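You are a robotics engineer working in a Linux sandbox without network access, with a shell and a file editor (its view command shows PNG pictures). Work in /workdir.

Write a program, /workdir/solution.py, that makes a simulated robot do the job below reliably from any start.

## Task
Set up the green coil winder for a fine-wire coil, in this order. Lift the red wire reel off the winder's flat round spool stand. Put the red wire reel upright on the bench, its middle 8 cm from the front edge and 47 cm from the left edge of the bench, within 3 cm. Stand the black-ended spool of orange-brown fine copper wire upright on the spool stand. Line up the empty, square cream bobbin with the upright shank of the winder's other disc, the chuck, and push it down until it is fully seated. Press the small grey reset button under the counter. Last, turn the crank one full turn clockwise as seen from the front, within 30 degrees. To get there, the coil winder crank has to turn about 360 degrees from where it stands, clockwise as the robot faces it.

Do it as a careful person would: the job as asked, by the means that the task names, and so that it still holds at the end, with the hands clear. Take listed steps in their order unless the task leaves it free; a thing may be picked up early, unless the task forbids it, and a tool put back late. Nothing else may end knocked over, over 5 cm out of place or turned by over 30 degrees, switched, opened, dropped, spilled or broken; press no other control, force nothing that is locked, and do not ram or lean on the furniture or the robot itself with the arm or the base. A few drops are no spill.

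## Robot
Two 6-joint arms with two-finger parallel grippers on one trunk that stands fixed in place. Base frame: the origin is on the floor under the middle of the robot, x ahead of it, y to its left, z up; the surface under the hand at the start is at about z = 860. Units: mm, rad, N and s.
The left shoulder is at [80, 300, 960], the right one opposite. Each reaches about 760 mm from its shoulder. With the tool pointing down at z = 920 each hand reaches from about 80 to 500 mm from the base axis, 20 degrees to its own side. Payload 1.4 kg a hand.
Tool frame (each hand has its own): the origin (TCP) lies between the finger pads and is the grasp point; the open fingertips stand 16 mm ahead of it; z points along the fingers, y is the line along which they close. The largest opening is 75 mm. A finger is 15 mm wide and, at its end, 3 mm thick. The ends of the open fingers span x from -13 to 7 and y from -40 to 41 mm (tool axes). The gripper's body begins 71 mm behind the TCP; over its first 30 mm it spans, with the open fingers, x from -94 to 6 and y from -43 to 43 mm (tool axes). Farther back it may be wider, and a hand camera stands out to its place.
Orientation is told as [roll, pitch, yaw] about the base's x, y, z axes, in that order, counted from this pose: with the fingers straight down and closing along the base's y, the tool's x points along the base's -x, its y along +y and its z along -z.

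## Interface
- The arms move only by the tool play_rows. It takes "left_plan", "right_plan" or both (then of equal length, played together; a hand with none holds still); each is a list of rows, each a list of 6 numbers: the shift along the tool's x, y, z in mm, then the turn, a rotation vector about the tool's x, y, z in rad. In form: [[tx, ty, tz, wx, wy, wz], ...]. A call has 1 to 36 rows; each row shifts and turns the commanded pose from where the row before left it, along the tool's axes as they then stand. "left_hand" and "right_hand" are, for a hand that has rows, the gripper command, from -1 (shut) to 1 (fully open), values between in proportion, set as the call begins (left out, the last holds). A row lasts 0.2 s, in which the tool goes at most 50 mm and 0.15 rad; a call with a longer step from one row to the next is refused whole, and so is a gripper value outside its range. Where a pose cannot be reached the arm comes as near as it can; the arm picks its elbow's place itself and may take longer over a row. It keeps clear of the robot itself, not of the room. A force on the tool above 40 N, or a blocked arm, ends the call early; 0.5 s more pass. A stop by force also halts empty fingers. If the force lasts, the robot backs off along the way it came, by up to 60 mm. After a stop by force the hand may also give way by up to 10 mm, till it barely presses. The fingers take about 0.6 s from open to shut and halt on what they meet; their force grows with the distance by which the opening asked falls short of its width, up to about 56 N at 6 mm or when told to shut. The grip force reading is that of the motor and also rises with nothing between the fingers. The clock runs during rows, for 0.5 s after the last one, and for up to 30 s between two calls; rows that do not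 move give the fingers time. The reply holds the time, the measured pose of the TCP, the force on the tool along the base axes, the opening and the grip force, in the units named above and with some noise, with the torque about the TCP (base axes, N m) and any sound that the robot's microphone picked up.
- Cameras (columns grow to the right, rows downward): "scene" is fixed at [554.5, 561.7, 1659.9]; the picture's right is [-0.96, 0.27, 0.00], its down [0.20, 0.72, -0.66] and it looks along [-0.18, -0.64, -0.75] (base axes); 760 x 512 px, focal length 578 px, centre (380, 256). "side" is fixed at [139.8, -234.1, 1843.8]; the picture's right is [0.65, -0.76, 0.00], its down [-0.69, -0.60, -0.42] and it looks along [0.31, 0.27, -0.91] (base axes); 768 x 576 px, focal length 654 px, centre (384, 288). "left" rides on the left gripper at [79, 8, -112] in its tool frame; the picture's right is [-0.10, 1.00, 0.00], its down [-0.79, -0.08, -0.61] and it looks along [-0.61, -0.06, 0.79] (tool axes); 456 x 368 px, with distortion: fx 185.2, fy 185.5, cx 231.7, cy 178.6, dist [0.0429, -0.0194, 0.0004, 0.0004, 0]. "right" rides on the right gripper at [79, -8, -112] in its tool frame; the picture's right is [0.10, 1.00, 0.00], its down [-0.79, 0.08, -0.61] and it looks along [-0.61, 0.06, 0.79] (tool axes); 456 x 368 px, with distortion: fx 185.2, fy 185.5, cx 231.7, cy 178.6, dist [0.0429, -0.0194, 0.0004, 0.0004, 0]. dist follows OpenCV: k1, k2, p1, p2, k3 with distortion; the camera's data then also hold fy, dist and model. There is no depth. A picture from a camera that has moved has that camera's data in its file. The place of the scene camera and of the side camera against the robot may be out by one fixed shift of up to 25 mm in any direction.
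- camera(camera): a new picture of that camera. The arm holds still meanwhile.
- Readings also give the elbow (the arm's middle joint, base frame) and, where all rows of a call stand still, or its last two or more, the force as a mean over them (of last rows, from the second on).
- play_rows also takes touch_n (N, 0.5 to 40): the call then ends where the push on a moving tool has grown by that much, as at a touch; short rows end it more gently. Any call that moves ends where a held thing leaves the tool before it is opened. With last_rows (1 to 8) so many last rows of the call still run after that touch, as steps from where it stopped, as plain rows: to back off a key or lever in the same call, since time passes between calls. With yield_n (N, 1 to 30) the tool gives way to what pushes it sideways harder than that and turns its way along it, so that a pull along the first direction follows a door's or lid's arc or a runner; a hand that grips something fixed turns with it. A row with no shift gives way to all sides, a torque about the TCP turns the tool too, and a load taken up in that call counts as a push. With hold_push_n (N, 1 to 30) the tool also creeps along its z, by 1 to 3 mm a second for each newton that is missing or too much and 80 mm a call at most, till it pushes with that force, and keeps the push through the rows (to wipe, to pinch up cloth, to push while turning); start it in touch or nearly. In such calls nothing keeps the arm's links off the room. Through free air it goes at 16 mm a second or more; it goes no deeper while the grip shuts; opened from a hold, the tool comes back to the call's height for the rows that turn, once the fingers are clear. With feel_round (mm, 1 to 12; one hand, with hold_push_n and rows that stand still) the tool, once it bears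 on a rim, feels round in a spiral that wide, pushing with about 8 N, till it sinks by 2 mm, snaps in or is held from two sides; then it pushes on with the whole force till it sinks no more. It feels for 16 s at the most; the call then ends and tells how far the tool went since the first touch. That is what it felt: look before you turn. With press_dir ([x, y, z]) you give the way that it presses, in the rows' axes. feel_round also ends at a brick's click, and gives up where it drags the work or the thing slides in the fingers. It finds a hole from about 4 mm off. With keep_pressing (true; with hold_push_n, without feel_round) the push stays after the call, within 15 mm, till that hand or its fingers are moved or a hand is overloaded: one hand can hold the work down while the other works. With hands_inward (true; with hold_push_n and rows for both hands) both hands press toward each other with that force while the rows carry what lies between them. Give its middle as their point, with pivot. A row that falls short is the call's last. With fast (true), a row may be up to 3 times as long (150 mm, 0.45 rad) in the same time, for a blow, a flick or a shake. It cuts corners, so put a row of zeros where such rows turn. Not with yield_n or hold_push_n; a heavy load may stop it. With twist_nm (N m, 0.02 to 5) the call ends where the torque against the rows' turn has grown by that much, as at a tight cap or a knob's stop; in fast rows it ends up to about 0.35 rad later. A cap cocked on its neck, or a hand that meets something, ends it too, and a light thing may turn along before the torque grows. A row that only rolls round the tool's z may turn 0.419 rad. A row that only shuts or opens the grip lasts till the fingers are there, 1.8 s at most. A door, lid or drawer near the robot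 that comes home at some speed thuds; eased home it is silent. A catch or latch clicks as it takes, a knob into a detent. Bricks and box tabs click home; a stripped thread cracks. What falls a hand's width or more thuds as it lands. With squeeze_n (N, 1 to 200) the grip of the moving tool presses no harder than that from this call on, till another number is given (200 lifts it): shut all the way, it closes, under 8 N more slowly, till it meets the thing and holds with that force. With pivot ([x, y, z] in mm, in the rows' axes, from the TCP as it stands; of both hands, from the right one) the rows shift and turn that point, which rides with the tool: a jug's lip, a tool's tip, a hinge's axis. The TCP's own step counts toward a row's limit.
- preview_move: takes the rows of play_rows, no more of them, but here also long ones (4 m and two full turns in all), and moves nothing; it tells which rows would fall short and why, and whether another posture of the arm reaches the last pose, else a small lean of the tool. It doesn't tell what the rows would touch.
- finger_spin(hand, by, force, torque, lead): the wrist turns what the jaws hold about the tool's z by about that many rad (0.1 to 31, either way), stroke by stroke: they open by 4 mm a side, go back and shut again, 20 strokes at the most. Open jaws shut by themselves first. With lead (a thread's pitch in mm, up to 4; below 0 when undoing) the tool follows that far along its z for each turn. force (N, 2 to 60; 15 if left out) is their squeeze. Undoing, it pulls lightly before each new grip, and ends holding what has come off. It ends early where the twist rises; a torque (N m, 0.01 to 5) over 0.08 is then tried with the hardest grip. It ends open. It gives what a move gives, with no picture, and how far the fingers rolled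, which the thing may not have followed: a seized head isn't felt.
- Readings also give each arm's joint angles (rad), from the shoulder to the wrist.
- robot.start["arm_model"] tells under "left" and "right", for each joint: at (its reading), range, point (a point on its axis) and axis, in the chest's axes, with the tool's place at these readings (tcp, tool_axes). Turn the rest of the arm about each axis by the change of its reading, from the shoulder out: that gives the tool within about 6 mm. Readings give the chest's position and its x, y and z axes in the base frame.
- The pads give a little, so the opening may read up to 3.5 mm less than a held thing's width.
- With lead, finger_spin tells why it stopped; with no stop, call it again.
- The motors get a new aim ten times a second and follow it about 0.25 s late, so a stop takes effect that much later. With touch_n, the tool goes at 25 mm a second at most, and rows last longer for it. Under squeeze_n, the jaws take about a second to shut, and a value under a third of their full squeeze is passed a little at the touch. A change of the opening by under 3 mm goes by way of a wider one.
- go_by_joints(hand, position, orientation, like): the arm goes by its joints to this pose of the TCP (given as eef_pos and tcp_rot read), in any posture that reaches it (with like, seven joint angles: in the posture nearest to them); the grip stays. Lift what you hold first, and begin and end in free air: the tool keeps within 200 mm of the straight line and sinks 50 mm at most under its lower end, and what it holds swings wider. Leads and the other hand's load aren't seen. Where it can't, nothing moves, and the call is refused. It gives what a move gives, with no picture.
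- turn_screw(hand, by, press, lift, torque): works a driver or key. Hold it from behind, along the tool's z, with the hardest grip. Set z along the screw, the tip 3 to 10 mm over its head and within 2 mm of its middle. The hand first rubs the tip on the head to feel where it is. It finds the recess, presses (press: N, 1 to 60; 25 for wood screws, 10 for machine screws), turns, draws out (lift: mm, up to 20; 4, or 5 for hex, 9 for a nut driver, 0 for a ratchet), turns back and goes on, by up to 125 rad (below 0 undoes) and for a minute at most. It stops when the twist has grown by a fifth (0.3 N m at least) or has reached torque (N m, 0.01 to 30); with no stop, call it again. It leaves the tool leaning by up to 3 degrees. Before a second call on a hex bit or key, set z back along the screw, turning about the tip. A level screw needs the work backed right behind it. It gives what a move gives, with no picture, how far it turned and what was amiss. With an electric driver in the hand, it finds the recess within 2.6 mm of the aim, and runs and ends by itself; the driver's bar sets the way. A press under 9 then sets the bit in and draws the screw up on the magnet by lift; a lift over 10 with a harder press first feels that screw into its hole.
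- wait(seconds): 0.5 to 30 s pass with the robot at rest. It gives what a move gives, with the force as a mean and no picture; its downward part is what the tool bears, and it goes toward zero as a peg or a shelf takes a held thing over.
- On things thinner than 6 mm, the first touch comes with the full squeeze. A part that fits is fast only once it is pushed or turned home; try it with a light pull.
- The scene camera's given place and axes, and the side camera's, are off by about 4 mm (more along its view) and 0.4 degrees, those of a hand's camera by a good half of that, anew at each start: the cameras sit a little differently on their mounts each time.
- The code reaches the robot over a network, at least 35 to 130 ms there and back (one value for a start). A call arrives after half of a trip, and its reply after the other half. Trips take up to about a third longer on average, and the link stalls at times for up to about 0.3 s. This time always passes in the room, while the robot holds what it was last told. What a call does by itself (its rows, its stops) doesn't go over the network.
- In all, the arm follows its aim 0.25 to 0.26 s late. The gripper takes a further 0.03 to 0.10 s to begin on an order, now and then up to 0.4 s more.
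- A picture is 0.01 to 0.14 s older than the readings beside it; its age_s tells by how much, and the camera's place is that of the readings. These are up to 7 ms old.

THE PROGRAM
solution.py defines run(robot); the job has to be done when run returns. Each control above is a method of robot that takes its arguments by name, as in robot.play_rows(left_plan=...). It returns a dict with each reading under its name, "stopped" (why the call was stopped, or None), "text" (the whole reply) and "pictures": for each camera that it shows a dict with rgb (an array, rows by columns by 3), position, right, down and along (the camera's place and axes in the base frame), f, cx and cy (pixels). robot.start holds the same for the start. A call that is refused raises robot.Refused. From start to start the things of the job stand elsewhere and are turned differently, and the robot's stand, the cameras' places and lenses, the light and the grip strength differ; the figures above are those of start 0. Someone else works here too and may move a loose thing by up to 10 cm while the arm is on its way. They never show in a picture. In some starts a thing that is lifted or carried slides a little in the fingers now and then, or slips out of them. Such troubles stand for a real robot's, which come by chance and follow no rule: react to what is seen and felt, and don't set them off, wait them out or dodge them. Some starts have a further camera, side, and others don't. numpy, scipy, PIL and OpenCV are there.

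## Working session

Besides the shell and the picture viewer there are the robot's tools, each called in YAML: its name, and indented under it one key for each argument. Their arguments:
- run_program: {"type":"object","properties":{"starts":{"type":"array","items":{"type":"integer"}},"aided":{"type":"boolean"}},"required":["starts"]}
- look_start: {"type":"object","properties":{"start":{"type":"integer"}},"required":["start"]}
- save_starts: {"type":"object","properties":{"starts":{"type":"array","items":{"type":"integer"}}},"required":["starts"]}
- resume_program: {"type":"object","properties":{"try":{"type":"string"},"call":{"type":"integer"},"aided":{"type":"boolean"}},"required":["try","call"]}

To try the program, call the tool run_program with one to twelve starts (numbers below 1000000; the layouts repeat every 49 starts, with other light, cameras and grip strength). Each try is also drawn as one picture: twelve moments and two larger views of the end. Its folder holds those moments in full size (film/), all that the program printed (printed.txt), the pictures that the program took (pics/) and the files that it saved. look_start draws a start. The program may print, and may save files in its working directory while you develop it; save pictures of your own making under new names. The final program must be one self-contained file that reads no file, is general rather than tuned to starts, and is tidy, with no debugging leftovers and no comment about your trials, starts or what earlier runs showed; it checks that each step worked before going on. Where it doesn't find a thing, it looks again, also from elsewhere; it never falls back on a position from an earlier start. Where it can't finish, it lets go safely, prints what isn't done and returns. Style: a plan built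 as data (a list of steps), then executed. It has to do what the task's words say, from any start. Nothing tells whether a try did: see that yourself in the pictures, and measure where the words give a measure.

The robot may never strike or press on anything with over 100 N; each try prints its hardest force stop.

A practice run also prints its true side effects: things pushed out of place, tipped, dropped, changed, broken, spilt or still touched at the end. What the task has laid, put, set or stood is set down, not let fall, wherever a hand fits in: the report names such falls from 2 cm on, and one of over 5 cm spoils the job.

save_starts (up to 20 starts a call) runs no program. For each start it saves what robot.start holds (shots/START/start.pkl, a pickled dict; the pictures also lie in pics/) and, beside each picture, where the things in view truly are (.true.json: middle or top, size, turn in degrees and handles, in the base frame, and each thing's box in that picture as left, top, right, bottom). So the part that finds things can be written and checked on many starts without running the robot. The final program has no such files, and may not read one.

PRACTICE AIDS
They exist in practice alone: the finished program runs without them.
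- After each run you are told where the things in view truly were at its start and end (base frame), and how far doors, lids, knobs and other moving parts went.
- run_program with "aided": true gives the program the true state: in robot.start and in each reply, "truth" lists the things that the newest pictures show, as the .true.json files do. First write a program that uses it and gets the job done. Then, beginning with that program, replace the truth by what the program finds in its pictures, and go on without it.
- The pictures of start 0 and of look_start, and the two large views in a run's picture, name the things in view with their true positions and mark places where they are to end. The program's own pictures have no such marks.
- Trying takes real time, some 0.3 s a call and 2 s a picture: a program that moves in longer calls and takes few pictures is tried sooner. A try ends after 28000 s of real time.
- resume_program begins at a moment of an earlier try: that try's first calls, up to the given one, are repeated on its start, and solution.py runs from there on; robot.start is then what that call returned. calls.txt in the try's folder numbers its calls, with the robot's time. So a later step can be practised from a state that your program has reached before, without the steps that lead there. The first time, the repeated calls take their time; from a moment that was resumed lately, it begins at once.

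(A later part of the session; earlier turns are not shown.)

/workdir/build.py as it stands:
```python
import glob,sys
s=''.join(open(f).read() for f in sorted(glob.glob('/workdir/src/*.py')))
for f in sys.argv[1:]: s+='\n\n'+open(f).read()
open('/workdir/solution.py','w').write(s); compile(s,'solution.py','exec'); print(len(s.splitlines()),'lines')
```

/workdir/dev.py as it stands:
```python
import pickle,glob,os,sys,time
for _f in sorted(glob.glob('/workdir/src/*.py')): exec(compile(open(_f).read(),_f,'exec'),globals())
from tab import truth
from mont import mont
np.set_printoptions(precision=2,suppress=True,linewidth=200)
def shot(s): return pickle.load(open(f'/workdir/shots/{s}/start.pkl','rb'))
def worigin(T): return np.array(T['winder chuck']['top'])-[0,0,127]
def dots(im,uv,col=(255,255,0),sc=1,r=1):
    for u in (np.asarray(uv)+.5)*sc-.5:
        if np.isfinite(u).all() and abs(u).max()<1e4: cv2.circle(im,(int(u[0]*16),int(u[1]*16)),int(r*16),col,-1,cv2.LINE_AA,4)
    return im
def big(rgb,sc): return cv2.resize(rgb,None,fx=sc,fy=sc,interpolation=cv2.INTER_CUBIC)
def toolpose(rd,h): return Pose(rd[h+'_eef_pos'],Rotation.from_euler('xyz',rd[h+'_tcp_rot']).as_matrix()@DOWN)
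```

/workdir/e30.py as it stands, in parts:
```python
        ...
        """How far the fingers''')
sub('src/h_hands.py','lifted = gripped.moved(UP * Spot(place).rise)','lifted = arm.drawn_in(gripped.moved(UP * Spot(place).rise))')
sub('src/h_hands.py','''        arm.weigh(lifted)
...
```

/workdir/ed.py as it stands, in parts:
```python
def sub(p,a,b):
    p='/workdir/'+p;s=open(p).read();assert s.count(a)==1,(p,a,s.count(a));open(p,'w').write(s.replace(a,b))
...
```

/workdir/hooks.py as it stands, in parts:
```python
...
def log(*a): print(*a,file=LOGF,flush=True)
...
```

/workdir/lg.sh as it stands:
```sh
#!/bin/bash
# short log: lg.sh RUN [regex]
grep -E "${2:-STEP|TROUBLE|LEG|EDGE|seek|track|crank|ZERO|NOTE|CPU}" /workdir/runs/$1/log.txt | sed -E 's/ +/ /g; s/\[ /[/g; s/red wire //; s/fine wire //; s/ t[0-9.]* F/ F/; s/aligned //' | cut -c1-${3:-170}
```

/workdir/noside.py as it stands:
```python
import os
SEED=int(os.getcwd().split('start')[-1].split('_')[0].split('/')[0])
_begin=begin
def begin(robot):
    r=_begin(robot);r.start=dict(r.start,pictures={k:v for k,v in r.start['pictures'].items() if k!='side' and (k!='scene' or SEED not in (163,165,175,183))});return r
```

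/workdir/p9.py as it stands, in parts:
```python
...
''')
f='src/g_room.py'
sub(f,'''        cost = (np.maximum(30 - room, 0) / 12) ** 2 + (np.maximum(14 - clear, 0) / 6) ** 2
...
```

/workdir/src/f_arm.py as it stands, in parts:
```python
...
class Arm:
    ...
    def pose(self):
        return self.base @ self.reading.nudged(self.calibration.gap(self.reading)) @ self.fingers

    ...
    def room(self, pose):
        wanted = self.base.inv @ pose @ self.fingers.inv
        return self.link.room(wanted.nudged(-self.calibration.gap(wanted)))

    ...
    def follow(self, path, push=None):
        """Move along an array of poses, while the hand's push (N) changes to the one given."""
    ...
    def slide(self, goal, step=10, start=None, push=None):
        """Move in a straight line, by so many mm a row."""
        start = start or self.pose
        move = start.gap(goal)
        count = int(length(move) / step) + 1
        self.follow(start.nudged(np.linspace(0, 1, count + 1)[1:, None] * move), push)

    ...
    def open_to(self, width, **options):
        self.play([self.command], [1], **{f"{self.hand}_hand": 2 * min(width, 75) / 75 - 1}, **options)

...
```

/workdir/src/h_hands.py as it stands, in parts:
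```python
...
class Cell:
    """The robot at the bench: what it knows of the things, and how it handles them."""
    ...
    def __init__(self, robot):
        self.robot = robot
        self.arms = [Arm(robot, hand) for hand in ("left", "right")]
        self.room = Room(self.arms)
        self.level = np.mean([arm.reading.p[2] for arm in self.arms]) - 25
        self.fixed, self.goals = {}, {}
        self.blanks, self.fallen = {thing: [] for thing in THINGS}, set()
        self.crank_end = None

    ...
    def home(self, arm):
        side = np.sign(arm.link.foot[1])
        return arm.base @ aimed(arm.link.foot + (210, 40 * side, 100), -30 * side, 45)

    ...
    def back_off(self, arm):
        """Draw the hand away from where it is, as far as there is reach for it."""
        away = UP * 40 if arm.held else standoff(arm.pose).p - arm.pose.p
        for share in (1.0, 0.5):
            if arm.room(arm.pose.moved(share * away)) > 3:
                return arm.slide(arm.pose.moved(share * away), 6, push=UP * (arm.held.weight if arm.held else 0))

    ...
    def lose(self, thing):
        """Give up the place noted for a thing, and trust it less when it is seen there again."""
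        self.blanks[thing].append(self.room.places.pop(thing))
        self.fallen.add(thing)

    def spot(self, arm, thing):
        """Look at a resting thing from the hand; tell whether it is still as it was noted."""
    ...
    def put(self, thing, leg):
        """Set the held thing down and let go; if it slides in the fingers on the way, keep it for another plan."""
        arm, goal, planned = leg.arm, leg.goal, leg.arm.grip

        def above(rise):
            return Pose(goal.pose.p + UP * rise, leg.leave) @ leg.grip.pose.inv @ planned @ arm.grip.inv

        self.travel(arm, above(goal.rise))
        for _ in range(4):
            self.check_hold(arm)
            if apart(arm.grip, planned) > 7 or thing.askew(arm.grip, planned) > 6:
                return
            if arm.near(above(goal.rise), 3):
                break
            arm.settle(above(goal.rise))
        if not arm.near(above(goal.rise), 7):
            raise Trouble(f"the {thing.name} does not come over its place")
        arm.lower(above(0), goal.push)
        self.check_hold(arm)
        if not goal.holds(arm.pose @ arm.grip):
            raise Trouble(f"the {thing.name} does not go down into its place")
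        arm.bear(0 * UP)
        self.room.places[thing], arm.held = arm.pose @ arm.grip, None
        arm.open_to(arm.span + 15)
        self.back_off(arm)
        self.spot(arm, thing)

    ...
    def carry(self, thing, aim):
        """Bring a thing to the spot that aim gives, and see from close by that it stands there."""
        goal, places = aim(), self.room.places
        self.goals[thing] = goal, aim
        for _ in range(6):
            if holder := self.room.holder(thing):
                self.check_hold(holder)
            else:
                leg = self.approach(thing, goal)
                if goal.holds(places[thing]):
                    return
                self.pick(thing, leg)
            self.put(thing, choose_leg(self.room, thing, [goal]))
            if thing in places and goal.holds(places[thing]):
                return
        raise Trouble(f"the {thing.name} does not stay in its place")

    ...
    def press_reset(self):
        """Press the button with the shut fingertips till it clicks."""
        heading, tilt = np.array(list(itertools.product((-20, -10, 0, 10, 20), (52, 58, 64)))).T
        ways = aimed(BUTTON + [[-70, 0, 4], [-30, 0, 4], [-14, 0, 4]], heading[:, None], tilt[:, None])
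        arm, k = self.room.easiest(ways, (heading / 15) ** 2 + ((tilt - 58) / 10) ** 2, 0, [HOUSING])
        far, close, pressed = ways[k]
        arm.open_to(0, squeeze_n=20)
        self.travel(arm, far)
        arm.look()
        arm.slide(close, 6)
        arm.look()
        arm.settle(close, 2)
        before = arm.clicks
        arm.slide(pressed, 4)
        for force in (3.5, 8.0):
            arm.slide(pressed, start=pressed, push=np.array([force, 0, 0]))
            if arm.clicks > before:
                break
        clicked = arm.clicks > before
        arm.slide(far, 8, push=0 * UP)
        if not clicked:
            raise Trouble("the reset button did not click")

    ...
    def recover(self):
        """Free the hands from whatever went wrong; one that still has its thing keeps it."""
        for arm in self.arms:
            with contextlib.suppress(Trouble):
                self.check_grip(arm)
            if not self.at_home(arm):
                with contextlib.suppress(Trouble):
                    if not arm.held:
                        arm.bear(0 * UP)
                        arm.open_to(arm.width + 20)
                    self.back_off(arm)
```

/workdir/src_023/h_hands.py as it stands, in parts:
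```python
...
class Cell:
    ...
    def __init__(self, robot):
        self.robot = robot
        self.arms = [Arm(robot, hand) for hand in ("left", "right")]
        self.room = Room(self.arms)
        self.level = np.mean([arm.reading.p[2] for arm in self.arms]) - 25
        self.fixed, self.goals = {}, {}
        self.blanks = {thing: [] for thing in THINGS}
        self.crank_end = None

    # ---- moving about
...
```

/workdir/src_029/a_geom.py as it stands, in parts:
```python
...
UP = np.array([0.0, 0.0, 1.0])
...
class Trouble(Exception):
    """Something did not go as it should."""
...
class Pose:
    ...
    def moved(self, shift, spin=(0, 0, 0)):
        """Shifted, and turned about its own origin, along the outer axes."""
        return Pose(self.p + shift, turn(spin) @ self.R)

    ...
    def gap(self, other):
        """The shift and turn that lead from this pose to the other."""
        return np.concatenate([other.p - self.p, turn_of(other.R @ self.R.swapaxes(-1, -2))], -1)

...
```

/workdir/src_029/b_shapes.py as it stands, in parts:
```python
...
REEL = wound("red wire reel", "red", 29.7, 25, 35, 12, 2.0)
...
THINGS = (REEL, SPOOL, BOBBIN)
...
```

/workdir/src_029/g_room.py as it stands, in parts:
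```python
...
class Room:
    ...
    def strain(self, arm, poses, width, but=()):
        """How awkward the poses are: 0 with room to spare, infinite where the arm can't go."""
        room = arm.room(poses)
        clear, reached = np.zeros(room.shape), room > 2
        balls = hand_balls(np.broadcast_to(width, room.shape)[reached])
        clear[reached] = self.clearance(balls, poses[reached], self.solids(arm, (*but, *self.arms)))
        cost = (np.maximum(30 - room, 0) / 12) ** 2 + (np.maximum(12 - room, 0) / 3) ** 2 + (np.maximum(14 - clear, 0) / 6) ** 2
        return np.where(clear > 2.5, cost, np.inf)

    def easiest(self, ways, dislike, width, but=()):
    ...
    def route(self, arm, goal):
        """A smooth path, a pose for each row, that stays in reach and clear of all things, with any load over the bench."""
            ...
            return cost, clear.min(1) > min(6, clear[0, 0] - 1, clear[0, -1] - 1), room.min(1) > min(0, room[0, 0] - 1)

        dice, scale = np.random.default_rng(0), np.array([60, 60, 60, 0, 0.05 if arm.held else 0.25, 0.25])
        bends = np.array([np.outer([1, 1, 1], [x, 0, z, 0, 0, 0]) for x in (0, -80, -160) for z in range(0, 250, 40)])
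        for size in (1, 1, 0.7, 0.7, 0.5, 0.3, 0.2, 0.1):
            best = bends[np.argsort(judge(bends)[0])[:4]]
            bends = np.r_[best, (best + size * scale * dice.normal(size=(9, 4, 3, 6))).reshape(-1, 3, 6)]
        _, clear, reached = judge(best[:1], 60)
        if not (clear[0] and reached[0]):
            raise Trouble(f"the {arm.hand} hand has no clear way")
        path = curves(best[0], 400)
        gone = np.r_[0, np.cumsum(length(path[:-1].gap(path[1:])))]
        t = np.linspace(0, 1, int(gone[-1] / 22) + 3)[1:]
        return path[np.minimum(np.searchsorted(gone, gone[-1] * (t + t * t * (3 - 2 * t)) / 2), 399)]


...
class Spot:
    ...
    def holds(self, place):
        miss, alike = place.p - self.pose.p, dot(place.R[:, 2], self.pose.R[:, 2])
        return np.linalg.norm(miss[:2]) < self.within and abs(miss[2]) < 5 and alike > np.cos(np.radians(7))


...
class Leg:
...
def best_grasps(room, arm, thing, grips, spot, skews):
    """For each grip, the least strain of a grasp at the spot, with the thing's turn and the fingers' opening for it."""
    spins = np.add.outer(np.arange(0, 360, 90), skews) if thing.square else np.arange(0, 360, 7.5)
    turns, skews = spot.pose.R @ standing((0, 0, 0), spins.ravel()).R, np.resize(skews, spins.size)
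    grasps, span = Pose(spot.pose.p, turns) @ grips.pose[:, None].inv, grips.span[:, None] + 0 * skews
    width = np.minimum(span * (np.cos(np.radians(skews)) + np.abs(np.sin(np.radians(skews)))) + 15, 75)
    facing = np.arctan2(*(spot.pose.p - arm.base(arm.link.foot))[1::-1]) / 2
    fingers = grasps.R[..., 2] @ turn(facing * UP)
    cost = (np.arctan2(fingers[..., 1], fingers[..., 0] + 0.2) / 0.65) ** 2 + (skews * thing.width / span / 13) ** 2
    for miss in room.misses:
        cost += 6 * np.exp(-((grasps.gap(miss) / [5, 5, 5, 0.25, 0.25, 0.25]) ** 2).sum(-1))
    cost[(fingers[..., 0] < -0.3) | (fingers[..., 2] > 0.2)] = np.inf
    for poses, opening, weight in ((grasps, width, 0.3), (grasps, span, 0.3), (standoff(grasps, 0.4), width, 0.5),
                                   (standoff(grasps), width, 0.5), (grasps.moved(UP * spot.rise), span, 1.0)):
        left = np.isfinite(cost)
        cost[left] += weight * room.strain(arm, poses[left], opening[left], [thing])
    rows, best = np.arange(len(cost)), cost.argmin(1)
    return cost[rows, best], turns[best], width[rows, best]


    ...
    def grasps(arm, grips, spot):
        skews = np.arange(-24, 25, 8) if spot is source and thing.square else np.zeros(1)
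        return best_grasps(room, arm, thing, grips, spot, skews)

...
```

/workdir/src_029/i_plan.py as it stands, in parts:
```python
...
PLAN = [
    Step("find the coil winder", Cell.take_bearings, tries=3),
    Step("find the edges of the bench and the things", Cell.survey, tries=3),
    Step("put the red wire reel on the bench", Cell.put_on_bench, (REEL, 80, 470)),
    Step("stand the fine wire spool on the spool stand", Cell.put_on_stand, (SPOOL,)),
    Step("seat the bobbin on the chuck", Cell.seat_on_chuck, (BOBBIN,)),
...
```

View /workdir/runs/030_start190/film.png

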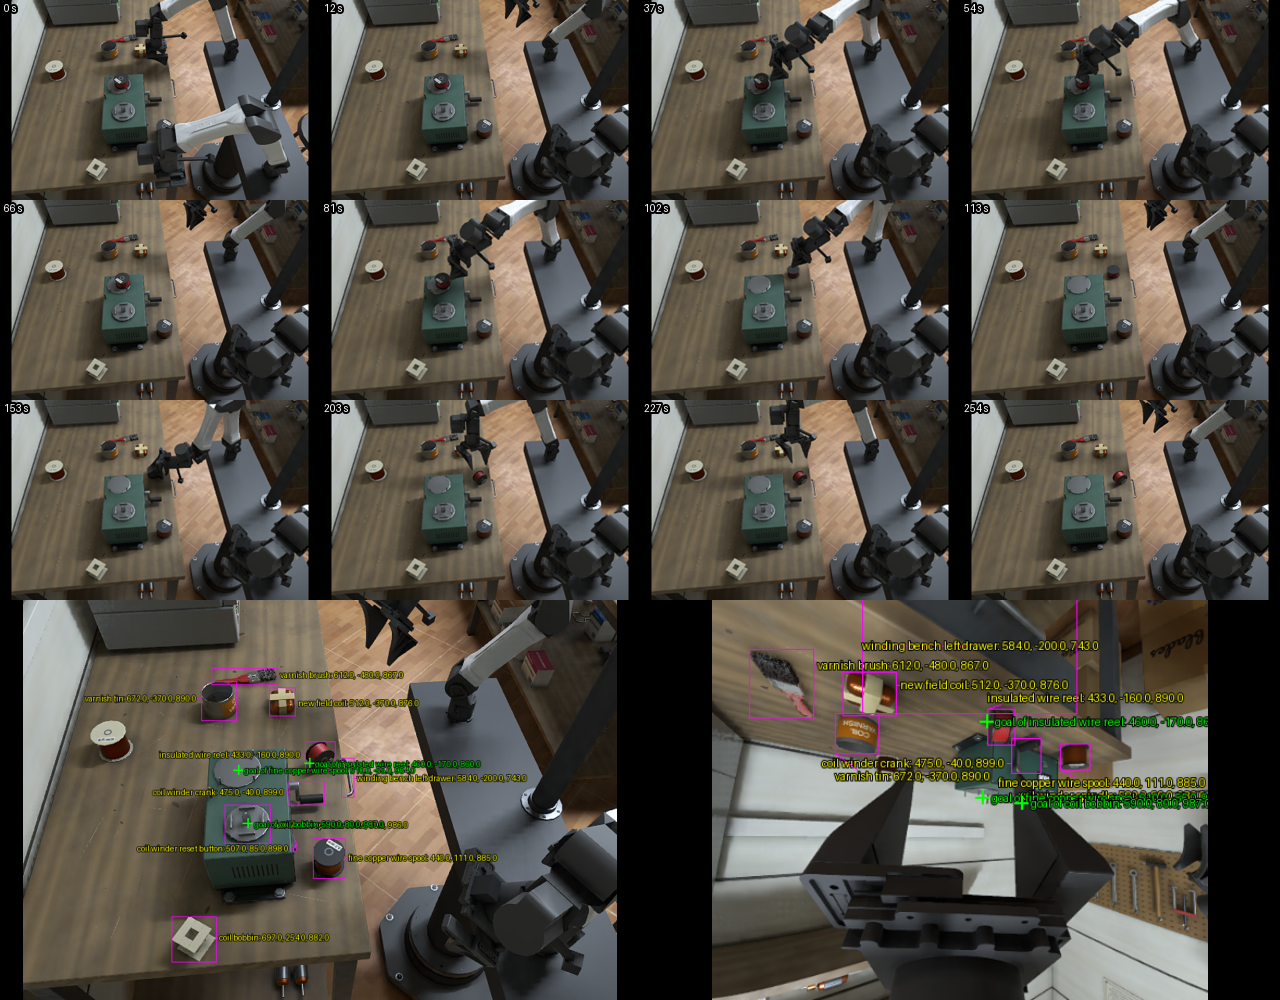

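```bash
cd /workdir && ./lg.sh 030_start190 "STEP|TROUBLE|LEG|seek|track|NOTE| go |open_to|REGAIN" 215 | sed -n 61,100p | sed -E 's/\] \[[-0-9. ]*\] F/] F/; s/ F\[[-0-9. ]*\]//'; cat t37.py | head -30; cat t12.py | head -50
```

```text
 r go 5 to [-131. -296.4 26.3 -15. 75.1 -0. ] miss [0.6 0.9 -0.4] w75.1 g0.0 
 track reel sup 0.72 n 48 like 0.00 [-131. -296.4 16.8] yaw 156.3 lean 179.6 moved [0. 0. 0.] TRUE mid [-130. -293. 17.] yaw -149.0 tilt 180
 r open_to 0 w57.4 g58.3
 r go 1 to [-129.6 -295.4 25.1 -14.9 75.1 -0.1] miss [0.9 0.1 -0. ] w57.4 g58.2 
 r go 6 to [-129.6 -295.4 57.1 -14.9 75.1 -0.1] miss [-2.1 -1.3 -6.4] w57.4 g58.4 
 r go 1 to [-129.6 -295.4 57.1 -14.9 75.1 -0.1] miss [0.4 0.7 0.5] w57.4 g58.3 
 track reel sup 0.88 n 132 like 0.84 [-131.3 -295.8 48.6] yaw -120.8 lean 179.4 moved [-0.9 1.5 0.9] TRUE mid [-130. -293. 49.] yaw -149.0 tilt 179
LEG reel right cost 2.9 hand [2. -0.1 -7.5 179.9 -102.5 -0.3] grasp [-129.3 -296.2 56.1 -15. 77. -0.1] leave [-152.4 -246.3 27.8 -60.3 -12.5 7.6] to [-156.5 -240. 29.7] yaw 120.0 lean 90.0
 r go 13 to [-106.5 -266.5 71.3 -45.5 15.4 13.1] miss [-1.3 0.2 4.1] w57.4 g57.8 
 track reel sup 0.79 n 117 like 0.78 [-113.9 -257.7 74.7] yaw 111.7 lean 118.7 moved [0.1 0.3 0. ] TRUE mid [-115. -257. 74.] yaw -157.0 tilt 119
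 r go 7 to [-152.4 -246.3 59.8 -60.3 -12.5 7.6] miss [-1.3 0.4 0.9] w57.4 g57.8 
 track reel sup 0.83 n 122 like 0.82 [-157.5 -239.8 63.7] yaw 112.3 lean 91.1 moved [-0.1 -0. 0.1] TRUE mid [-159. -239. 62.] yaw -152.0 tilt 92
 r go 9 to [-152.5 -246.6 27.6 -60.4 -12.2 7.6] miss [1. 1.9 2.7] w57.4 g57.9 
 r go 1 to [-152.5 -246.6 27.6 -60.4 -12.2 7.6] miss [1.1 0.9 1.5] w57.4 g57.7 
 track reel sup 0.83 n 121 like 0.82 [-155.4 -240. 31.7] yaw 111.3 lean 91.3 moved [-0. 0.1 0.2] TRUE mid [-156. -239. 30.] yaw -152.0 tilt 92
 r go 1 to [-151.4 -246.6 29.4 -60.7 -12.8 8.2] miss [0.3 0.4 0.3] w57.4 g58.2 
 r open_to 74 w74.5 g0.0
 r go 13 to [-152.2 -262.4 102. -61. -13.1 8.1] miss [-0.4 0.3 -0.6] w74.5 g0.1 
 track reel sup 0.75 n 99 like 0.74 [-156. -240.8 29.8] yaw 111.0 lean 89.7 moved [-1. -1.2 -2.2] TRUE mid [-157. -240. 30.] yaw -151.0 tilt 90
LEG reel right cost 2.1 hand [0. -0. 5.5 -0. 70. 0. ] grasp [-158.7 -236. 29.9 119. -19.7 -8.1] leave [-131.5 -251.1 23. 7.5 70. 0. ] to [-131.5 -251.1 17.5] yaw 0.0 lean 0.0
 r open_to 74 w74.5 g0.1
TROUBLE the right hand has no clear way
 r go 1 to [-153. -261.6 99.3 -61.2 -12.8 8.4] miss [0.2 -0.1 0.2] w74.5 g0.0 
 r open_to 94 w74.5 g0.1
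 r go 7 to [-153.5 -269.2 136.1 -61.3 -12.8 8.5] miss [-0.1 -0.3 -3.4] w74.5 g0.0 
LEG reel right cost 2.1 hand [0. -0. 5.5 -0. 70. 0. ] grasp [-158.7 -236. 29.9 119. -19.7 -8.1] leave [-131.5 -251.1 23. 7.5 70. 0. ] to [-131.5 -251.1 17.5] yaw 0.0 lean 0.0
 r open_to 74 w74.5 g0.1
TROUBLE the right hand has no clear way
 r go 1 to [-153.5 -269.5 132.8 -61.4 -12.9 8.2] miss [0.1 -0.4 0.1] w74.5 g0.0 
 r open_to 94 w74.5 g0.2
LEG reel right cost 2.1 hand [0. -0. 5.5 -0. 70. 0. ] grasp [-158.7 -236. 29.9 119. -19.7 -8.1] leave [-131.5 -251.1 23. 7.5 70. 0. ] to [-131.5 -251.1 17.5] yaw 0.0 lean 0.0
 r open_to 74 w74.5 g0.0
TROUBLE the right hand has no clear way
 r go 1 to [-153.4 -270. 132.9 -61.5 -12.9 8.2] miss [0. -0.3 0.1] w74.5 g0.1 
 r open_to 94 w74.5 g0.0
LEG reel right cost 2.1 hand [0. -0. 5.5 -0. 70. 0. ] grasp [-158.7 -236. 29.9 119. -19.7 -8.1] leave [-131.5 -251.1 23. 7.5 70. 0. ] to [-131.5 -251.1 17.5] yaw 0.0 lean 0.0
 r open_to 74 w74.5 g0.0
TROUBLE the right hand has no clear way
 r go 1 to [-153.4 -270.4 133. -61.5 -12.9 8.2] miss [0. 0. 0.] w74.5 g0.1 
 r open_to 94 w74.5 g0.1
from t12 import *
k=int(sys.argv[1]);rng=np.random.default_rng(k)
for n in range(int(sys.argv[2])):
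    s=int(rng.integers(49));room,O=world(s);th=THINGS[n%3]
    for t in THINGS[:n%3]: room.places[t]=GOALS[t].pose
    while True:
        p=th.on((rng.uniform(-180,-60),rng.uniform(-280,180),0),rng.uniform(0,360),True)
        if n%6>2 and not th.square: p=th.on(p.p*[1,1,0])@Pose(R=turn([np.pi,0,0]))
        if room.clearance(thing_balls(th,Pose()),p,room.solids(None,[th,*room.arms])[1:])>8: break
    room.places[th]=p;t0=time.time()
    print(f'{s:2d} {th.name[:4]} {p.p[:2].astype(int)} ax {np.degrees(np.arctan2(p.R[1,2],p.R[0,2])):.0f}',chain(room,th,GOALS[th]),f'{time.time()-t0:.0f}s',flush=True)
from dev import *
import warnings;warnings.simplefilter('ignore')
N={'insulated wire reel':REEL,'fine copper wire spool':SPOOL,'coil bobbin':BOBBIN}
class R: pass
def aim_of(P):
    h,b,t=Rotation.from_matrix(P.R@DOWN).as_euler('ZXY',degrees=True);return np.r_[P.p,h,-t,b]
def world(s):
    r=R();r.start=shot(s);T=truth(s);O=worigin(T);arms=[Arm(r,h) for h in('left','right')]
    for a in arms: a.base=Pose(-O)
    room=Room(arms);room.front,room.left=-210,220
    for n,th in N.items():
        t=T[n];room.places[th]=th.on(np.array(t['centre'])*[1,1,0]+[0,0,t['foot_top_z'][0]]-O,t['yaw'])
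    return room,O
GOALS={REEL:Spot(REEL.on((-130,-250,0))),SPOOL:Spot(SPOOL.on(STAND)),BOBBIN:Spot(BOBBIN.on(CHUCK))}
def chain(room,th,goal):
    line=''
    for k in range(4):
        try: l=choose_leg(room,th,[goal])
        except Trouble as e: line+=' FAIL';break
        a,b=aim_of(l.grasp(room.places[th])),aim_of(Pose(l.goal.pose.p,l.leave)@l.grip.pose.inv)
        line+=f' {l.arm.hand[0]}{l.grip.span:.0f}c{l.cost:.0f}:{a[3]:.0f}/{a[4]:.0f}/{a[5]:.0f}>{b[3]:.0f}/{b[4]:.0f}/{b[5]:.0f}';room.places[th]=l.goal.pose
        if l.goal is goal: break
        line+=f'@{l.goal.pose.p[1]:.0f}'+'L'*(not is_upright(l.goal.pose))
    else: line+=' LOOP'
    room.places[th]=goal.pose
    return line
```

```bash
cd /workdir && ls runs/030_start190 runs/027_start146; cat runs/030_start190/printed.txt | head -3; grep -il "side effects" -r runs/030_start190 | head; for r in 026_start135 027_start146 023_start110 023_start111 030_start189; do echo == $r; ./lg.sh $r "TROUBLE|seek|heard thud" 140 | head -9 | grep -A3 -E "thud|TROUBLE" | head -6; done
```

```text
runs/027_start146:
calls.txt
film
film.png
leg_bobb.pkl
leg_fine.pkl
leg_red .pkl
log.txt
pics
printed.txt
solution.py
views.pkl

runs/030_start190:
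calls.txt
film
film.png
leg_red .pkl
log.txt
pics
printed.txt
solution.py
views.pkl
Trouble: the right arm was stopped: stopped in row 7 (right hand): the held thing left the tool; the commanded pose is now the measured one.
Trouble: the right arm was stopped: stopped in row 12 (right hand): the held thing left the tool; the commanded pose is now the measured one.
Trouble: the right hand has no clear way.
== 026_start135
TROUBLE the right arm was stopped: stopped in row 7 (right hand): the held thing left the tool; the commanded pose is now the measured one
TROUBLE the reel is not between the fingers
seek reel [11.5 -156.2 147. ] yaw 0.0 lean 18.0 TRUE mid [10. -159. 150.] yaw -63.0 tilt 20
seek reel [-131.2 -250.8 19.1] yaw 7.4 lean 2.3 TRUE mid [-130. -250. 17.] yaw -70.0 tilt 0
seek spool [20.6 -136. 149.5] yaw 14.9 lean 0.6 TRUE mid [19. -137. 149.] yaw 62.0 tilt 0
== 027_start146
TROUBLE the right arm was stopped: stopped in row 16 (right hand): the held thing left the tool; the commanded pose is now the measured one
TROUBLE the reel is not between the fingers
seek reel [-142.1 -248.4 17.8] yaw -0.0 lean 0.1 TRUE mid [-142. -247. 17.] yaw 52.0 tilt 0
seek reel [-138.2 -247.3 19.2] yaw 0.0 lean 1.7 TRUE mid [-142. -247. 17.] yaw 52.0 tilt 0
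seek spool [18.4 -136.2 150.1] yaw 7.9 lean 0.5 TRUE mid [16. -136. 149.] yaw -177.0 tilt 0
== 023_start110
TROUBLE the right arm was stopped: stopped in row 10 (right hand): the held thing left the tool; the commanded pose is now the measured one
TROUBLE the reel is not between the fingers
seek reel [-137.8 -242.2 0.1] yaw -0.0 lean 0.6 TRUE mid [-138. -242. 17.] yaw -146.0 tilt 0
seek reel [-139.5 -243.2 0.3] yaw -0.0 lean 0.5 TRUE mid [-138. -242. 17.] yaw -146.0 tilt 0
seek spool [25.3 -133.8 124.2] yaw 15.1 lean 0.3 TRUE mid [22. -135. 149.] yaw 96.0 tilt 0
== 023_start111
TROUBLE the right arm was stopped: stopped in row 10 (right hand): the held thing left the tool; the commanded pose is now the measured one
TROUBLE the reel is not between the fingers
seek reel [-31.2 -164.8 123.8] yaw -0.0 lean 0.1 TRUE mid [-33. -154. 148.] yaw 135.0 tilt 26
seek reel [-21.1 -153.4 124.1] yaw -0.0 lean 0.5 TRUE mid [-33. -154. 148.] yaw 135.0 tilt 26
seek reel [-31.1 -164.9 123.8] yaw -0.0 lean 0.1 TRUE mid [-33. -154. 148.] yaw 135.0 tilt 26
== 030_start189
TROUBLE the right arm was stopped: stopped in row 4 (right hand): the held thing left the tool; the commanded pose is now the measured one
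TROUBLE the reel is not between the fingers
seek reel [-130. -254.3 17.2] yaw -0.0 lean 0.3 TRUE mid [-132. -250. 17.] yaw -8.0 tilt 0
seek reel [-136.4 -252.3 18.4] yaw 0.1 lean 0.4 TRUE mid [-132. -250. 17.] yaw -8.0 tilt 0
seek spool [21.8 -135.3 149.7] yaw -15.2 lean 0.4 TRUE mid [19. -135. 149.] yaw 38.0 tilt 0
```

```bash
cd /workdir && cat > e31.py <<'E'
from ed import *
# misses: any pose that gave trouble, counted in strain
sub('src/g_room.py','''    for miss in room.misses:
        cost += 6 * np.exp(-((grasps.gap(miss) / [5, 5, 5, 0.25, 0.25, 0.25]) ** 2).sum(-1))
''','')
sub('src/g_room.py','''        """How awkward the poses are: 0 with room to spare, infinite where the arm can't go."""''','''        """How awkward the poses are: 0 with room to spare, more near one that has failed, infinite where the arm can't go."""''')
sub('src/g_room.py','''        return np.where(clear > 2.5, cost, np.inf)
''','''        for miss in self.misses:
            cost += 10 * np.exp(-((poses.gap(miss) / [5, 5, 5, 0.25, 0.25, 0.25]) ** 2).sum(-1))
        return np.where(clear > 2.5, cost, np.inf)
''')
sub('src/g_room.py','''        if not (clear[0] and reached[0]):
            raise''','''        if not (clear[0] and reached[0]):
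            self.misses.append(goal)
            raise''')
sub('src/h_hands.py','''        """Free the hands from whatever went wrong; one that still has its thing keeps it."""''','''        """Free the hands from whatever went wrong. One that still has its thing keeps it; an empty one goes home."""''')
sub('src/h_hands.py','''                    self.back_off(arm)
''' if False else '''                        arm.open_to(arm.width + 20)
                    self.back_off(arm)
''','''                        arm.open_to(arm.width + 20)
                    self.back_off(arm)
                    if not arm.held:
                        arm.follow(self.room.route(arm, self.home(arm)))
''')
# a slipped thing is always set down anew
sub('src/h_hands.py','''        self.blanks, self.fallen = {thing: [] for thing in THINGS}, set()
''','''        self.blanks = {thing: [] for thing in THINGS}
        self.fallen, self.slipped = set(), set()
''')
sub('src/h_hands.py','''            self.fallen.add(thing)
            raise Trouble(f"the {thing.name} is not between''','''            self.fallen.add(thing)
            self.slipped.add(thing)
            raise Trouble(f"the {thing.name} is not between''')
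sub('src/h_hands.py','''        arm.open_to(arm.span + 15)
''','''        self.slipped.discard(thing)
        arm.open_to(arm.span + 15)
''')
sub('src/h_hands.py','''                if goal.holds(places[thing]):
                    return
''','''                if goal.holds(places[thing]) and thing not in self.slipped:
                    return
''')
sub('src/h_hands.py','''        """Bring a thing to the spot that aim gives, and see from close by that it stands there."""''','''        """Set a thing down at the spot that aim gives, even if it has fallen there, and see from close by that it stands."""''')
sub('src/h_hands.py','''        """Press the button with the shut fingertips till it clicks."""''','''        """Press the button with the shut fingertips till it clicks, and then a little more."""''')
sub('src/h_hands.py','''        for force in (3.5, 8.0):
            arm.slide(pressed, start=pressed, push=np.array([force, 0, 0]))
            if arm.clicks > before:
                break
        clicked = arm.clicks > before
        arm.slide(far, 8, push=0 * UP)
        if not clicked:
            raise''','''        for force in (3.5, 6.0, 9.0, 11.0):
            clicked = arm.clicks > before
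            arm.slide(pressed, start=pressed, push=np.array([force, 0, 0]))
            if clicked:
                break
        arm.slide(far, 8, push=0 * UP)
        if not clicked:
            raise''')
E
python e31.py && cat > drop2.py <<'E'
import os
SEED=int(os.getcwd().split('start')[-1].split('_')[0].split('/')[0])
DROPS={REEL:1}
_travel=Cell.travel
def _drop_travel(c,arm,goal):
    if arm.held and DROPS.get(arm.held) and SEED!=190:
        DROPS[arm.held]-=1
        _travel(c,arm,goal.moved(UP*35));log('FORCED DROP at',(arm.pose@arm.grip).p)
        arm.open_to(75);arm.open_to(0)
        raise Trouble('forced drop')
    _travel(c,arm,goal)
Cell.travel=_drop_travel
PLAN[3:7]=[] if SEED!=190 else PLAN[3:7]
E
python build.py hooks.py noside.py drop2.py
```

```text
1802 lines
```

run_program:
  starts: [190,186,187]
  aided: true

```text
start 190: the program ran to its end; ended at 400 s after 189 calls; force stops 0; side effects: none; picture: runs/031_start190/film.png
truly, at the start (base frame, mm): insulated wire reel middle [596.0, -55.0, 1001.0], turned 133.0 degrees; fine copper wire spool middle [440.0, 111.0, 885.0], turned -40.0 degrees; winder spool stand top [610.0, -55.0, 984.0], turned -90.0 degrees; coil bobbin middle [697.0, 254.0, 882.0], turned -34.0 degrees; winder chuck top [590.0, 80.0, 987.0], turned -90.0 degrees; coil winder reset button middle [507.0, 85.0, 898.0], slid to -0.0 (shut 0.0, open 3.0); coil winder crank middle [475.0, -40.0, 899.0], turned to -0.0 degrees (shut 0.0, open 360.0); new field coil middle [512.0, -370.0, 876.0], turned -90.0 degrees; winding bench left drawer middle [584.0, -200.0, 743.0], slid to 0.0 (shut 0.0, open 386.0); varnish brush middle [612.0, -480.0, 867.0], turned -170.0 degrees; varnish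 tin middle [672.0, -370.0, 890.0], turned -90.0 degrees; coil winder spindle middle [590.0, 80.0, 986.0], turned to 0.0 degrees (shut 0.0, open 360.0)
truly, at the end (base frame, mm): insulated wire reel middle [464.0, -168.0, 877.0], turned 142.0 degrees; fine copper wire spool middle [611.0, -54.0, 1009.0], turned -58.0 degrees; winder spool stand top [610.0, -55.0, 984.0], turned -90.0 degrees; coil bobbin middle [591.0, 81.0, 1009.0], turned 12.0 degrees; winder chuck top [590.0, 80.0, 987.0], turned -76.0 degrees; coil winder reset button middle [507.0, 85.0, 898.0], slid to -0.0 (shut 0.0, open 3.0); coil winder crank middle [475.0, -39.0, 899.0], turned to 361.7 degrees (shut 0.0, open 360.0); new field coil middle [512.0, -370.0, 876.0], turned -90.0 degrees; varnish brush middle [612.0, -480.0, 867.0], turned -170.0 degrees; coil winder spindle middle [590.0, 80.0, 986.0], turned to 2893.8 degrees (shut 0.0, open 360.0); varnish tin middle [672.0, -370.0, 890.0], turned -90.0 degrees; winding bench left drawer middle [584.0, -200.0, 743.0], slid to 0.0 (shut 0.0, open 386.0)
truly, parts that move: coil winder reset button slides from 0 (shut) to 3 (open) mm: -0 at the start, -0 to 3 on the way, -0 at the end; coil winder crank turns from 0 (shut) to 360 (open) degrees: -0 at the start, -0 to 361.7 on the way, 361.7 at the end; winding bench left drawer slides from 0 (shut) to 386 (open) mm: 0 at the start, 0 to 0 on the way, 0 at the end; coil winder spindle turns from 0 (shut) to 360 (open) degrees: 0 at the start, -0.2 to 2893.8 on the way, 2893.8 at the end
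Trouble: the right arm was stopped: stopped in row 10 (right hand): the held thing left the tool; the commanded pose is now the measured one.
The winder is set up.

start 186: the program ran to its end; ended at 103 s after 55 calls; force stops 0; side effects: insulated wire reel was let fall 5 cm into its place; picture: runs/031_start186/film.png
truly, at the start (base frame, mm): insulated wire reel middle [623.0, -149.0, 1001.0], turned -104.0 degrees; fine copper wire spool middle [442.0, 156.0, 885.0], turned -71.0 degrees; winder spool stand top [610.0, -155.0, 984.0], turned -90.0 degrees; coil bobbin middle [560.0, 127.0, 882.0], turned -168.0 degrees; winder chuck top [590.0, -20.0, 987.0], turned -90.0 degrees; coil winder reset button middle [507.0, -15.0, 898.0], slid to -0.0 (shut 0.0, open 3.0); coil winder crank middle [475.0, -140.0, 899.0], turned to -0.0 degrees (shut 0.0, open 360.0); new field coil middle [441.0, -470.0, 876.0], turned -90.0 degrees; winding bench left drawer middle [584.0, -300.0, 743.0], slid to 0.0 (shut 0.0, open 386.0); varnish tin middle [601.0, -470.0, 890.0], turned -90.0 degrees; varnish brush middle [541.0, -580.0, 867.0], turned -170.0 degrees; coil winder spindle middle [590.0, -20.0, 986.0], turned to 0.0 degrees (shut 0.0, open 360.0)
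truly, at the end (base frame, mm): insulated wire reel middle [455.0, -269.0, 877.0], turned -104.0 degrees; winding bench top [710.0, -800.0, 860.0], turned -90.0 degrees; fine copper wire spool middle [442.0, 156.0, 885.0], turned -71.0 degrees; winder spool stand top [610.0, -155.0, 984.0], turned -90.0 degrees; coil bobbin middle [560.0, 127.0, 882.0], turned -168.0 degrees; winder chuck top [590.0, -20.0, 987.0], turned -90.0 degrees; coil winder reset button middle [507.0, -15.0, 898.0], slid to -0.0 (shut 0.0, open 3.0); coil winder crank middle [475.0, -140.0, 899.0], turned to -0.0 degrees (shut 0.0, open 360.0); new field coil middle [441.0, -470.0, 876.0], turned -90.0 degrees; varnish tin middle [601.0, -470.0, 890.0], turned -90.0 degrees; varnish brush middle [541.0, -580.0, 867.0], turned -170.0 degrees
truly, parts that move: coil winder reset button slides from 0 (shut) to 3 (open) mm: -0 at the start, -0 to -0 on the way, -0 at the end; coil winder crank turns from 0 (shut) to 360 (open) degrees: -0 at the start, -0 to -0 on the way, -0 at the end; winding bench left drawer slides from 0 (shut) to 386 (open) mm: 0 at the start, 0 to 0 on the way, 0 at the end; coil winder spindle turns from 0 (shut) to 360 (open) degrees: 0 at the start, 0 to 0 on the way, 0 at the end
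Trouble: forced drop.
The winder is set up.

start 187: the program ran to its end; ended at 111 s after 54 calls; force stops 0; side effects: spool was dropped, not set down; insulated wire reel was let fall 5 cm into its place; picture: runs/031_start187/film.png
truly, at the start (base frame, mm): insulated wire reel middle [606.0, -173.0, 1001.0], turned -143.0 degrees; fine copper wire spool middle [445.0, 12.0, 885.0], turned -155.0 degrees; winder spool stand top [610.0, -155.0, 984.0], turned -90.0 degrees; coil bobbin middle [568.0, 122.0, 882.0], turned 47.0 degrees; winder chuck top [590.0, -20.0, 987.0], turned -90.0 degrees; coil winder reset button middle [507.0, -15.0, 898.0], slid to -0.0 (shut 0.0, open 3.0); coil winder crank middle [475.0, -140.0, 899.0], turned to -0.0 degrees (shut 0.0, open 360.0); new field coil middle [490.0, -431.0, 876.0], turned -90.0 degrees; winding bench left drawer middle [584.0, -300.0, 743.0], slid to 0.0 (shut 0.0, open 386.0); varnish tin middle [650.0, -431.0, 890.0], turned -90.0 degrees; varnish brush middle [590.0, -541.0, 867.0], turned -170.0 degrees; coil winder spindle middle [590.0, -20.0, 986.0], turned to 0.0 degrees (shut 0.0, open 360.0)
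truly, at the end (base frame, mm): insulated wire reel middle [455.0, -267.0, 877.0], turned -151.0 degrees; winding bench top [710.0, -800.0, 860.0], turned -90.0 degrees; fine copper wire spool middle [445.0, 12.0, 885.0], turned -155.0 degrees; winder spool stand top [610.0, -155.0, 984.0], turned -90.0 degrees; coil bobbin middle [568.0, 122.0, 882.0], turned 47.0 degrees; winder chuck top [590.0, -20.0, 987.0], turned -90.0 degrees; coil winder reset button middle [507.0, -15.0, 898.0], slid to -0.0 (shut 0.0, open 3.0); coil winder crank middle [475.0, -140.0, 899.0], turned to -0.0 degrees (shut 0.0, open 360.0); new field coil middle [490.0, -431.0, 876.0], turned -90.0 degrees; varnish brush middle [590.0, -541.0, 867.0], turned -170.0 degrees; varnish tin middle [650.0, -431.0, 890.0], turned -90.0 degrees; winding bench left drawer middle [584.0, -300.0, 743.0], slid to 0.0 (shut 0.0, open 386.0)
truly, parts that move: coil winder reset button slides from 0 (shut) to 3 (open) mm: -0 at the start, -0 to -0 on the way, -0 at the end; coil winder crank turns from 0 (shut) to 360 (open) degrees: -0 at the start, -0 to -0 on the way, -0 at the end; winding bench left drawer slides from 0 (shut) to 386 (open) mm: 0 at the start, 0 to 0 on the way, 0 at the end; coil winder spindle turns from 0 (shut) to 360 (open) degrees: 0 at the start, 0 to 0 on the way, 0 at the end
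Trouble: forced drop.
The winder is set up.
```

```bash
cd /workdir && for r in 186 190; do echo == $r; ./lg.sh 031_start$r "STEP|TROUBLE|LEG|seek|track|NOTE|FORCED|open_to" 170 | sed -E 's/ F\[[-0-9. ]*\]//' | sed -n 5,42p | grep -B3 -A22 -m1 -E "FORCED|TROUBLE"; done
```

```text
== 186
 r open_to 0 w57.6 g56.0
 track reel sup 0.68 n 95 like 0.66 [31.2 -129.4 170.4] yaw 0.2 lean 1.7 moved [1.4 0. -0.1] TRUE mid [29. -130. 170.] yaw -103.0 tilt 1
LEG reel right cost 0.7 hand [-2. 0. 7.9 0.1 55.1 0.1] grasp [29.5 -129.8 178.4 15.2 53.5 -0. ] leave [-135.5 -250.4 25.4 0.1 55.1 0.1] to [-133.5 -250.4 17.5] yaw 0.0 le
FORCED DROP at [-137.9 -250.1 82.1]
 r open_to 75 w74.6 g0.0
 r open_to 0 w0.0 g30.9
TROUBLE forced drop
TROUBLE the reel is not between the fingers
 r open_to 20 w20.1 g0.1
seek reel [-144. -251.2 17.7] yaw 0.0 lean 0.5 TRUE mid [-145. -251. 17.] yaw -104.0 tilt 0
LEG reel right cost 0.7 hand [0. -0. 5.5 -0. 62.5 0. ] grasp [-144.1 -251.2 23.2 0. 62.9 0.4] leave [-133.5 -250.4 23. -0. 62.5 0. ] to [-133.5 -250.4 17.5] yaw 0.0 lean 
 r open_to 74 w74.2 g0.1
 track reel sup 0.83 n 112 like 0.79 [-145.1 -252.2 18.9] yaw -0.1 lean 1.7 moved [-1.1 -1. 1.3] TRUE mid [-145. -251. 17.] yaw -104.0 tilt 0
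 track reel sup 0.68 n 112 like 0.65 [-144.5 -252.2 16.2] yaw -0.1 lean 0.4 moved [0.6 -0. -2.8] TRUE mid [-145. -251. 17.] yaw -104.0 tilt 0
 r open_to 0 w57.6 g56.6
 track reel sup 0.81 n 113 like 0.75 [-146.7 -253.2 44.7] yaw -0.1 lean 2.1 moved [1.2 -0.3 -0.2] TRUE mid [-147. -252. 46.] yaw -104.0 tilt 1
LEG reel right cost 0.2 hand [-1.3 -0.3 6.6 0.3 64.4 0.5] grasp [-147.8 -253.5 51.3 0.1 62.3 0.3] leave [-134.8 -250.7 24.1 0.3 64.4 0.5] to [-133.5 -250.4 17.5] yaw 0.0 
 track reel sup 0.71 n 98 like 0.70 [-137.2 -252.1 47.7] yaw -0.3 lean 0.9 moved [-0.6 0.1 0.1] TRUE mid [-136. -251. 49.] yaw -104.0 tilt 0
 track reel sup 0.70 n 99 like 0.69 [-134.2 -250.5 50.3] yaw 0.0 lean 0.2 moved [0.3 -0. 0.1] TRUE mid [-134. -249. 51.] yaw -104.0 tilt 1
 track reel sup 0.64 n 90 like 0.66 [-135.5 -249.9 17.6] yaw 0.1 lean 0.1 moved [0.4 0.1 0.1] TRUE mid [-135. -249. 18.] yaw -104.0 tilt 1
 r open_to 74 w74.6 g0.1
 track reel sup 0.80 n 113 like 0.77 [-135.6 -250.3 17.4] yaw 0.3 lean 1.1 moved [-0.7 -0.6 -1.3] TRUE mid [-135. -249. 17.] yaw -104.0 tilt 0
STEP take the hands clear and see that all still holds
seek reel [-135.6 -250.3 17.4] yaw 0.3 lean 1.1 TRUE mid [-135. -249. 17.] yaw -104.0 tilt 0
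seek spool [-145.5 172.7 24.3] yaw -0.0 lean 0.4 TRUE mid [-148. 176. 25.] yaw -71.0 tilt 0
seek bobbin [-29.4 148.1 22.9] yaw 12.1 lean 0.3 TRUE mid [-30. 147. 22.] yaw -168.0 tilt 0
== 190
 r open_to 0 w62.6 g57.6
 track spool sup 0.47 n 90 like 0.44 [-150.7 30.7 61.7] yaw 22.2 lean 0.2 moved [0.9 1.4 1.2] TRUE mid [-150. 30. 60.] yaw -40.0 tilt 0
LEG spool right cost 0.6 hand [1.5 -0.2 12.6 -0.2 60.4 0.6] grasp [-149.2 31. 74.3 22. 60.2 0.7] leave [21.5 -135. 161.6 7.3 60.4 0.6] to [20. -135. 149.] yaw 0.0 lean 0.
TROUBLE the right arm was stopped: stopped in row 10 (right hand): the held thing left the tool; the commanded pose is now the measured one
TROUBLE the spool is not between the fingers
 r open_to 20 w20.1 g0.1
seek spool [-157.9 29.4 24.4] yaw -0.0 lean 0.4 TRUE mid [-159. 30. 25.] yaw -44.0 tilt 0
LEG spool right cost 0.9 hand [0. -0. 10. -0. 60. 0.] grasp [-158. 29.4 34.4 22.5 60.4 -0.3] leave [20. -135. 159. 7.5 60. 0. ] to [20. -135. 149.] yaw 0.0 lean 0.0
 r open_to 75 w75.0 g0.0
 track spool sup 0.69 n 120 like 0.62 [-160.3 30.5 26.5] yaw 0.1 lean 0.8 moved [-2.4 1.1 2.1] TRUE mid [-159. 30. 25.] yaw -44.0 tilt 0
 track spool sup 0.53 n 128 like 0.51 [-159.2 30.2 26.3] yaw 0.1 lean 0.6 moved [1.1 -0.3 -0.2] TRUE mid [-159. 30. 25.] yaw -44.0 tilt 0
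 r open_to 0 w62.6 g57.6
 track spool sup 0.55 n 97 like 0.51 [-159. 27.7 58.2] yaw 22.2 lean 1.7 moved [1.1 0.9 0.2] TRUE mid [-160. 27. 56.] yaw -44.0 tilt 1
LEG spool right cost 0.7 hand [-1.9 -0.4 8. 0.1 61.4 0. ] grasp [-160.5 26.8 66.2 22.3 59.9 -0.8] leave [18.1 -135.6 157. 7.6 61.4 0. ] to [20. -135. 149.] yaw 0.0 lean 0
 track spool sup 0.53 n 97 like 0.51 [14.5 -138.5 182.8] yaw 6.9 lean 0.3 moved [-0.5 -0.3 0.1] TRUE mid [13. -138. 182.] yaw -59.0 tilt 0
 track spool sup 0.50 n 92 like 0.48 [18.3 -135.3 182.9] yaw 7.5 lean 0.4 moved [0.1 0. 0. ] TRUE mid [18. -135. 182.] yaw -59.0 tilt 0
 track spool sup 0.52 n 95 like 0.50 [20.6 -134.8 150. ] yaw 7.6 lean 0.8 moved [-0.3 -0.1 0.1] TRUE mid [20. -135. 149.] yaw -58.0 tilt 1
 r open_to 79 w75.1 g0.1
```

```bash
cd /workdir && python build.py hooks.py
```

```text
1780 lines
```

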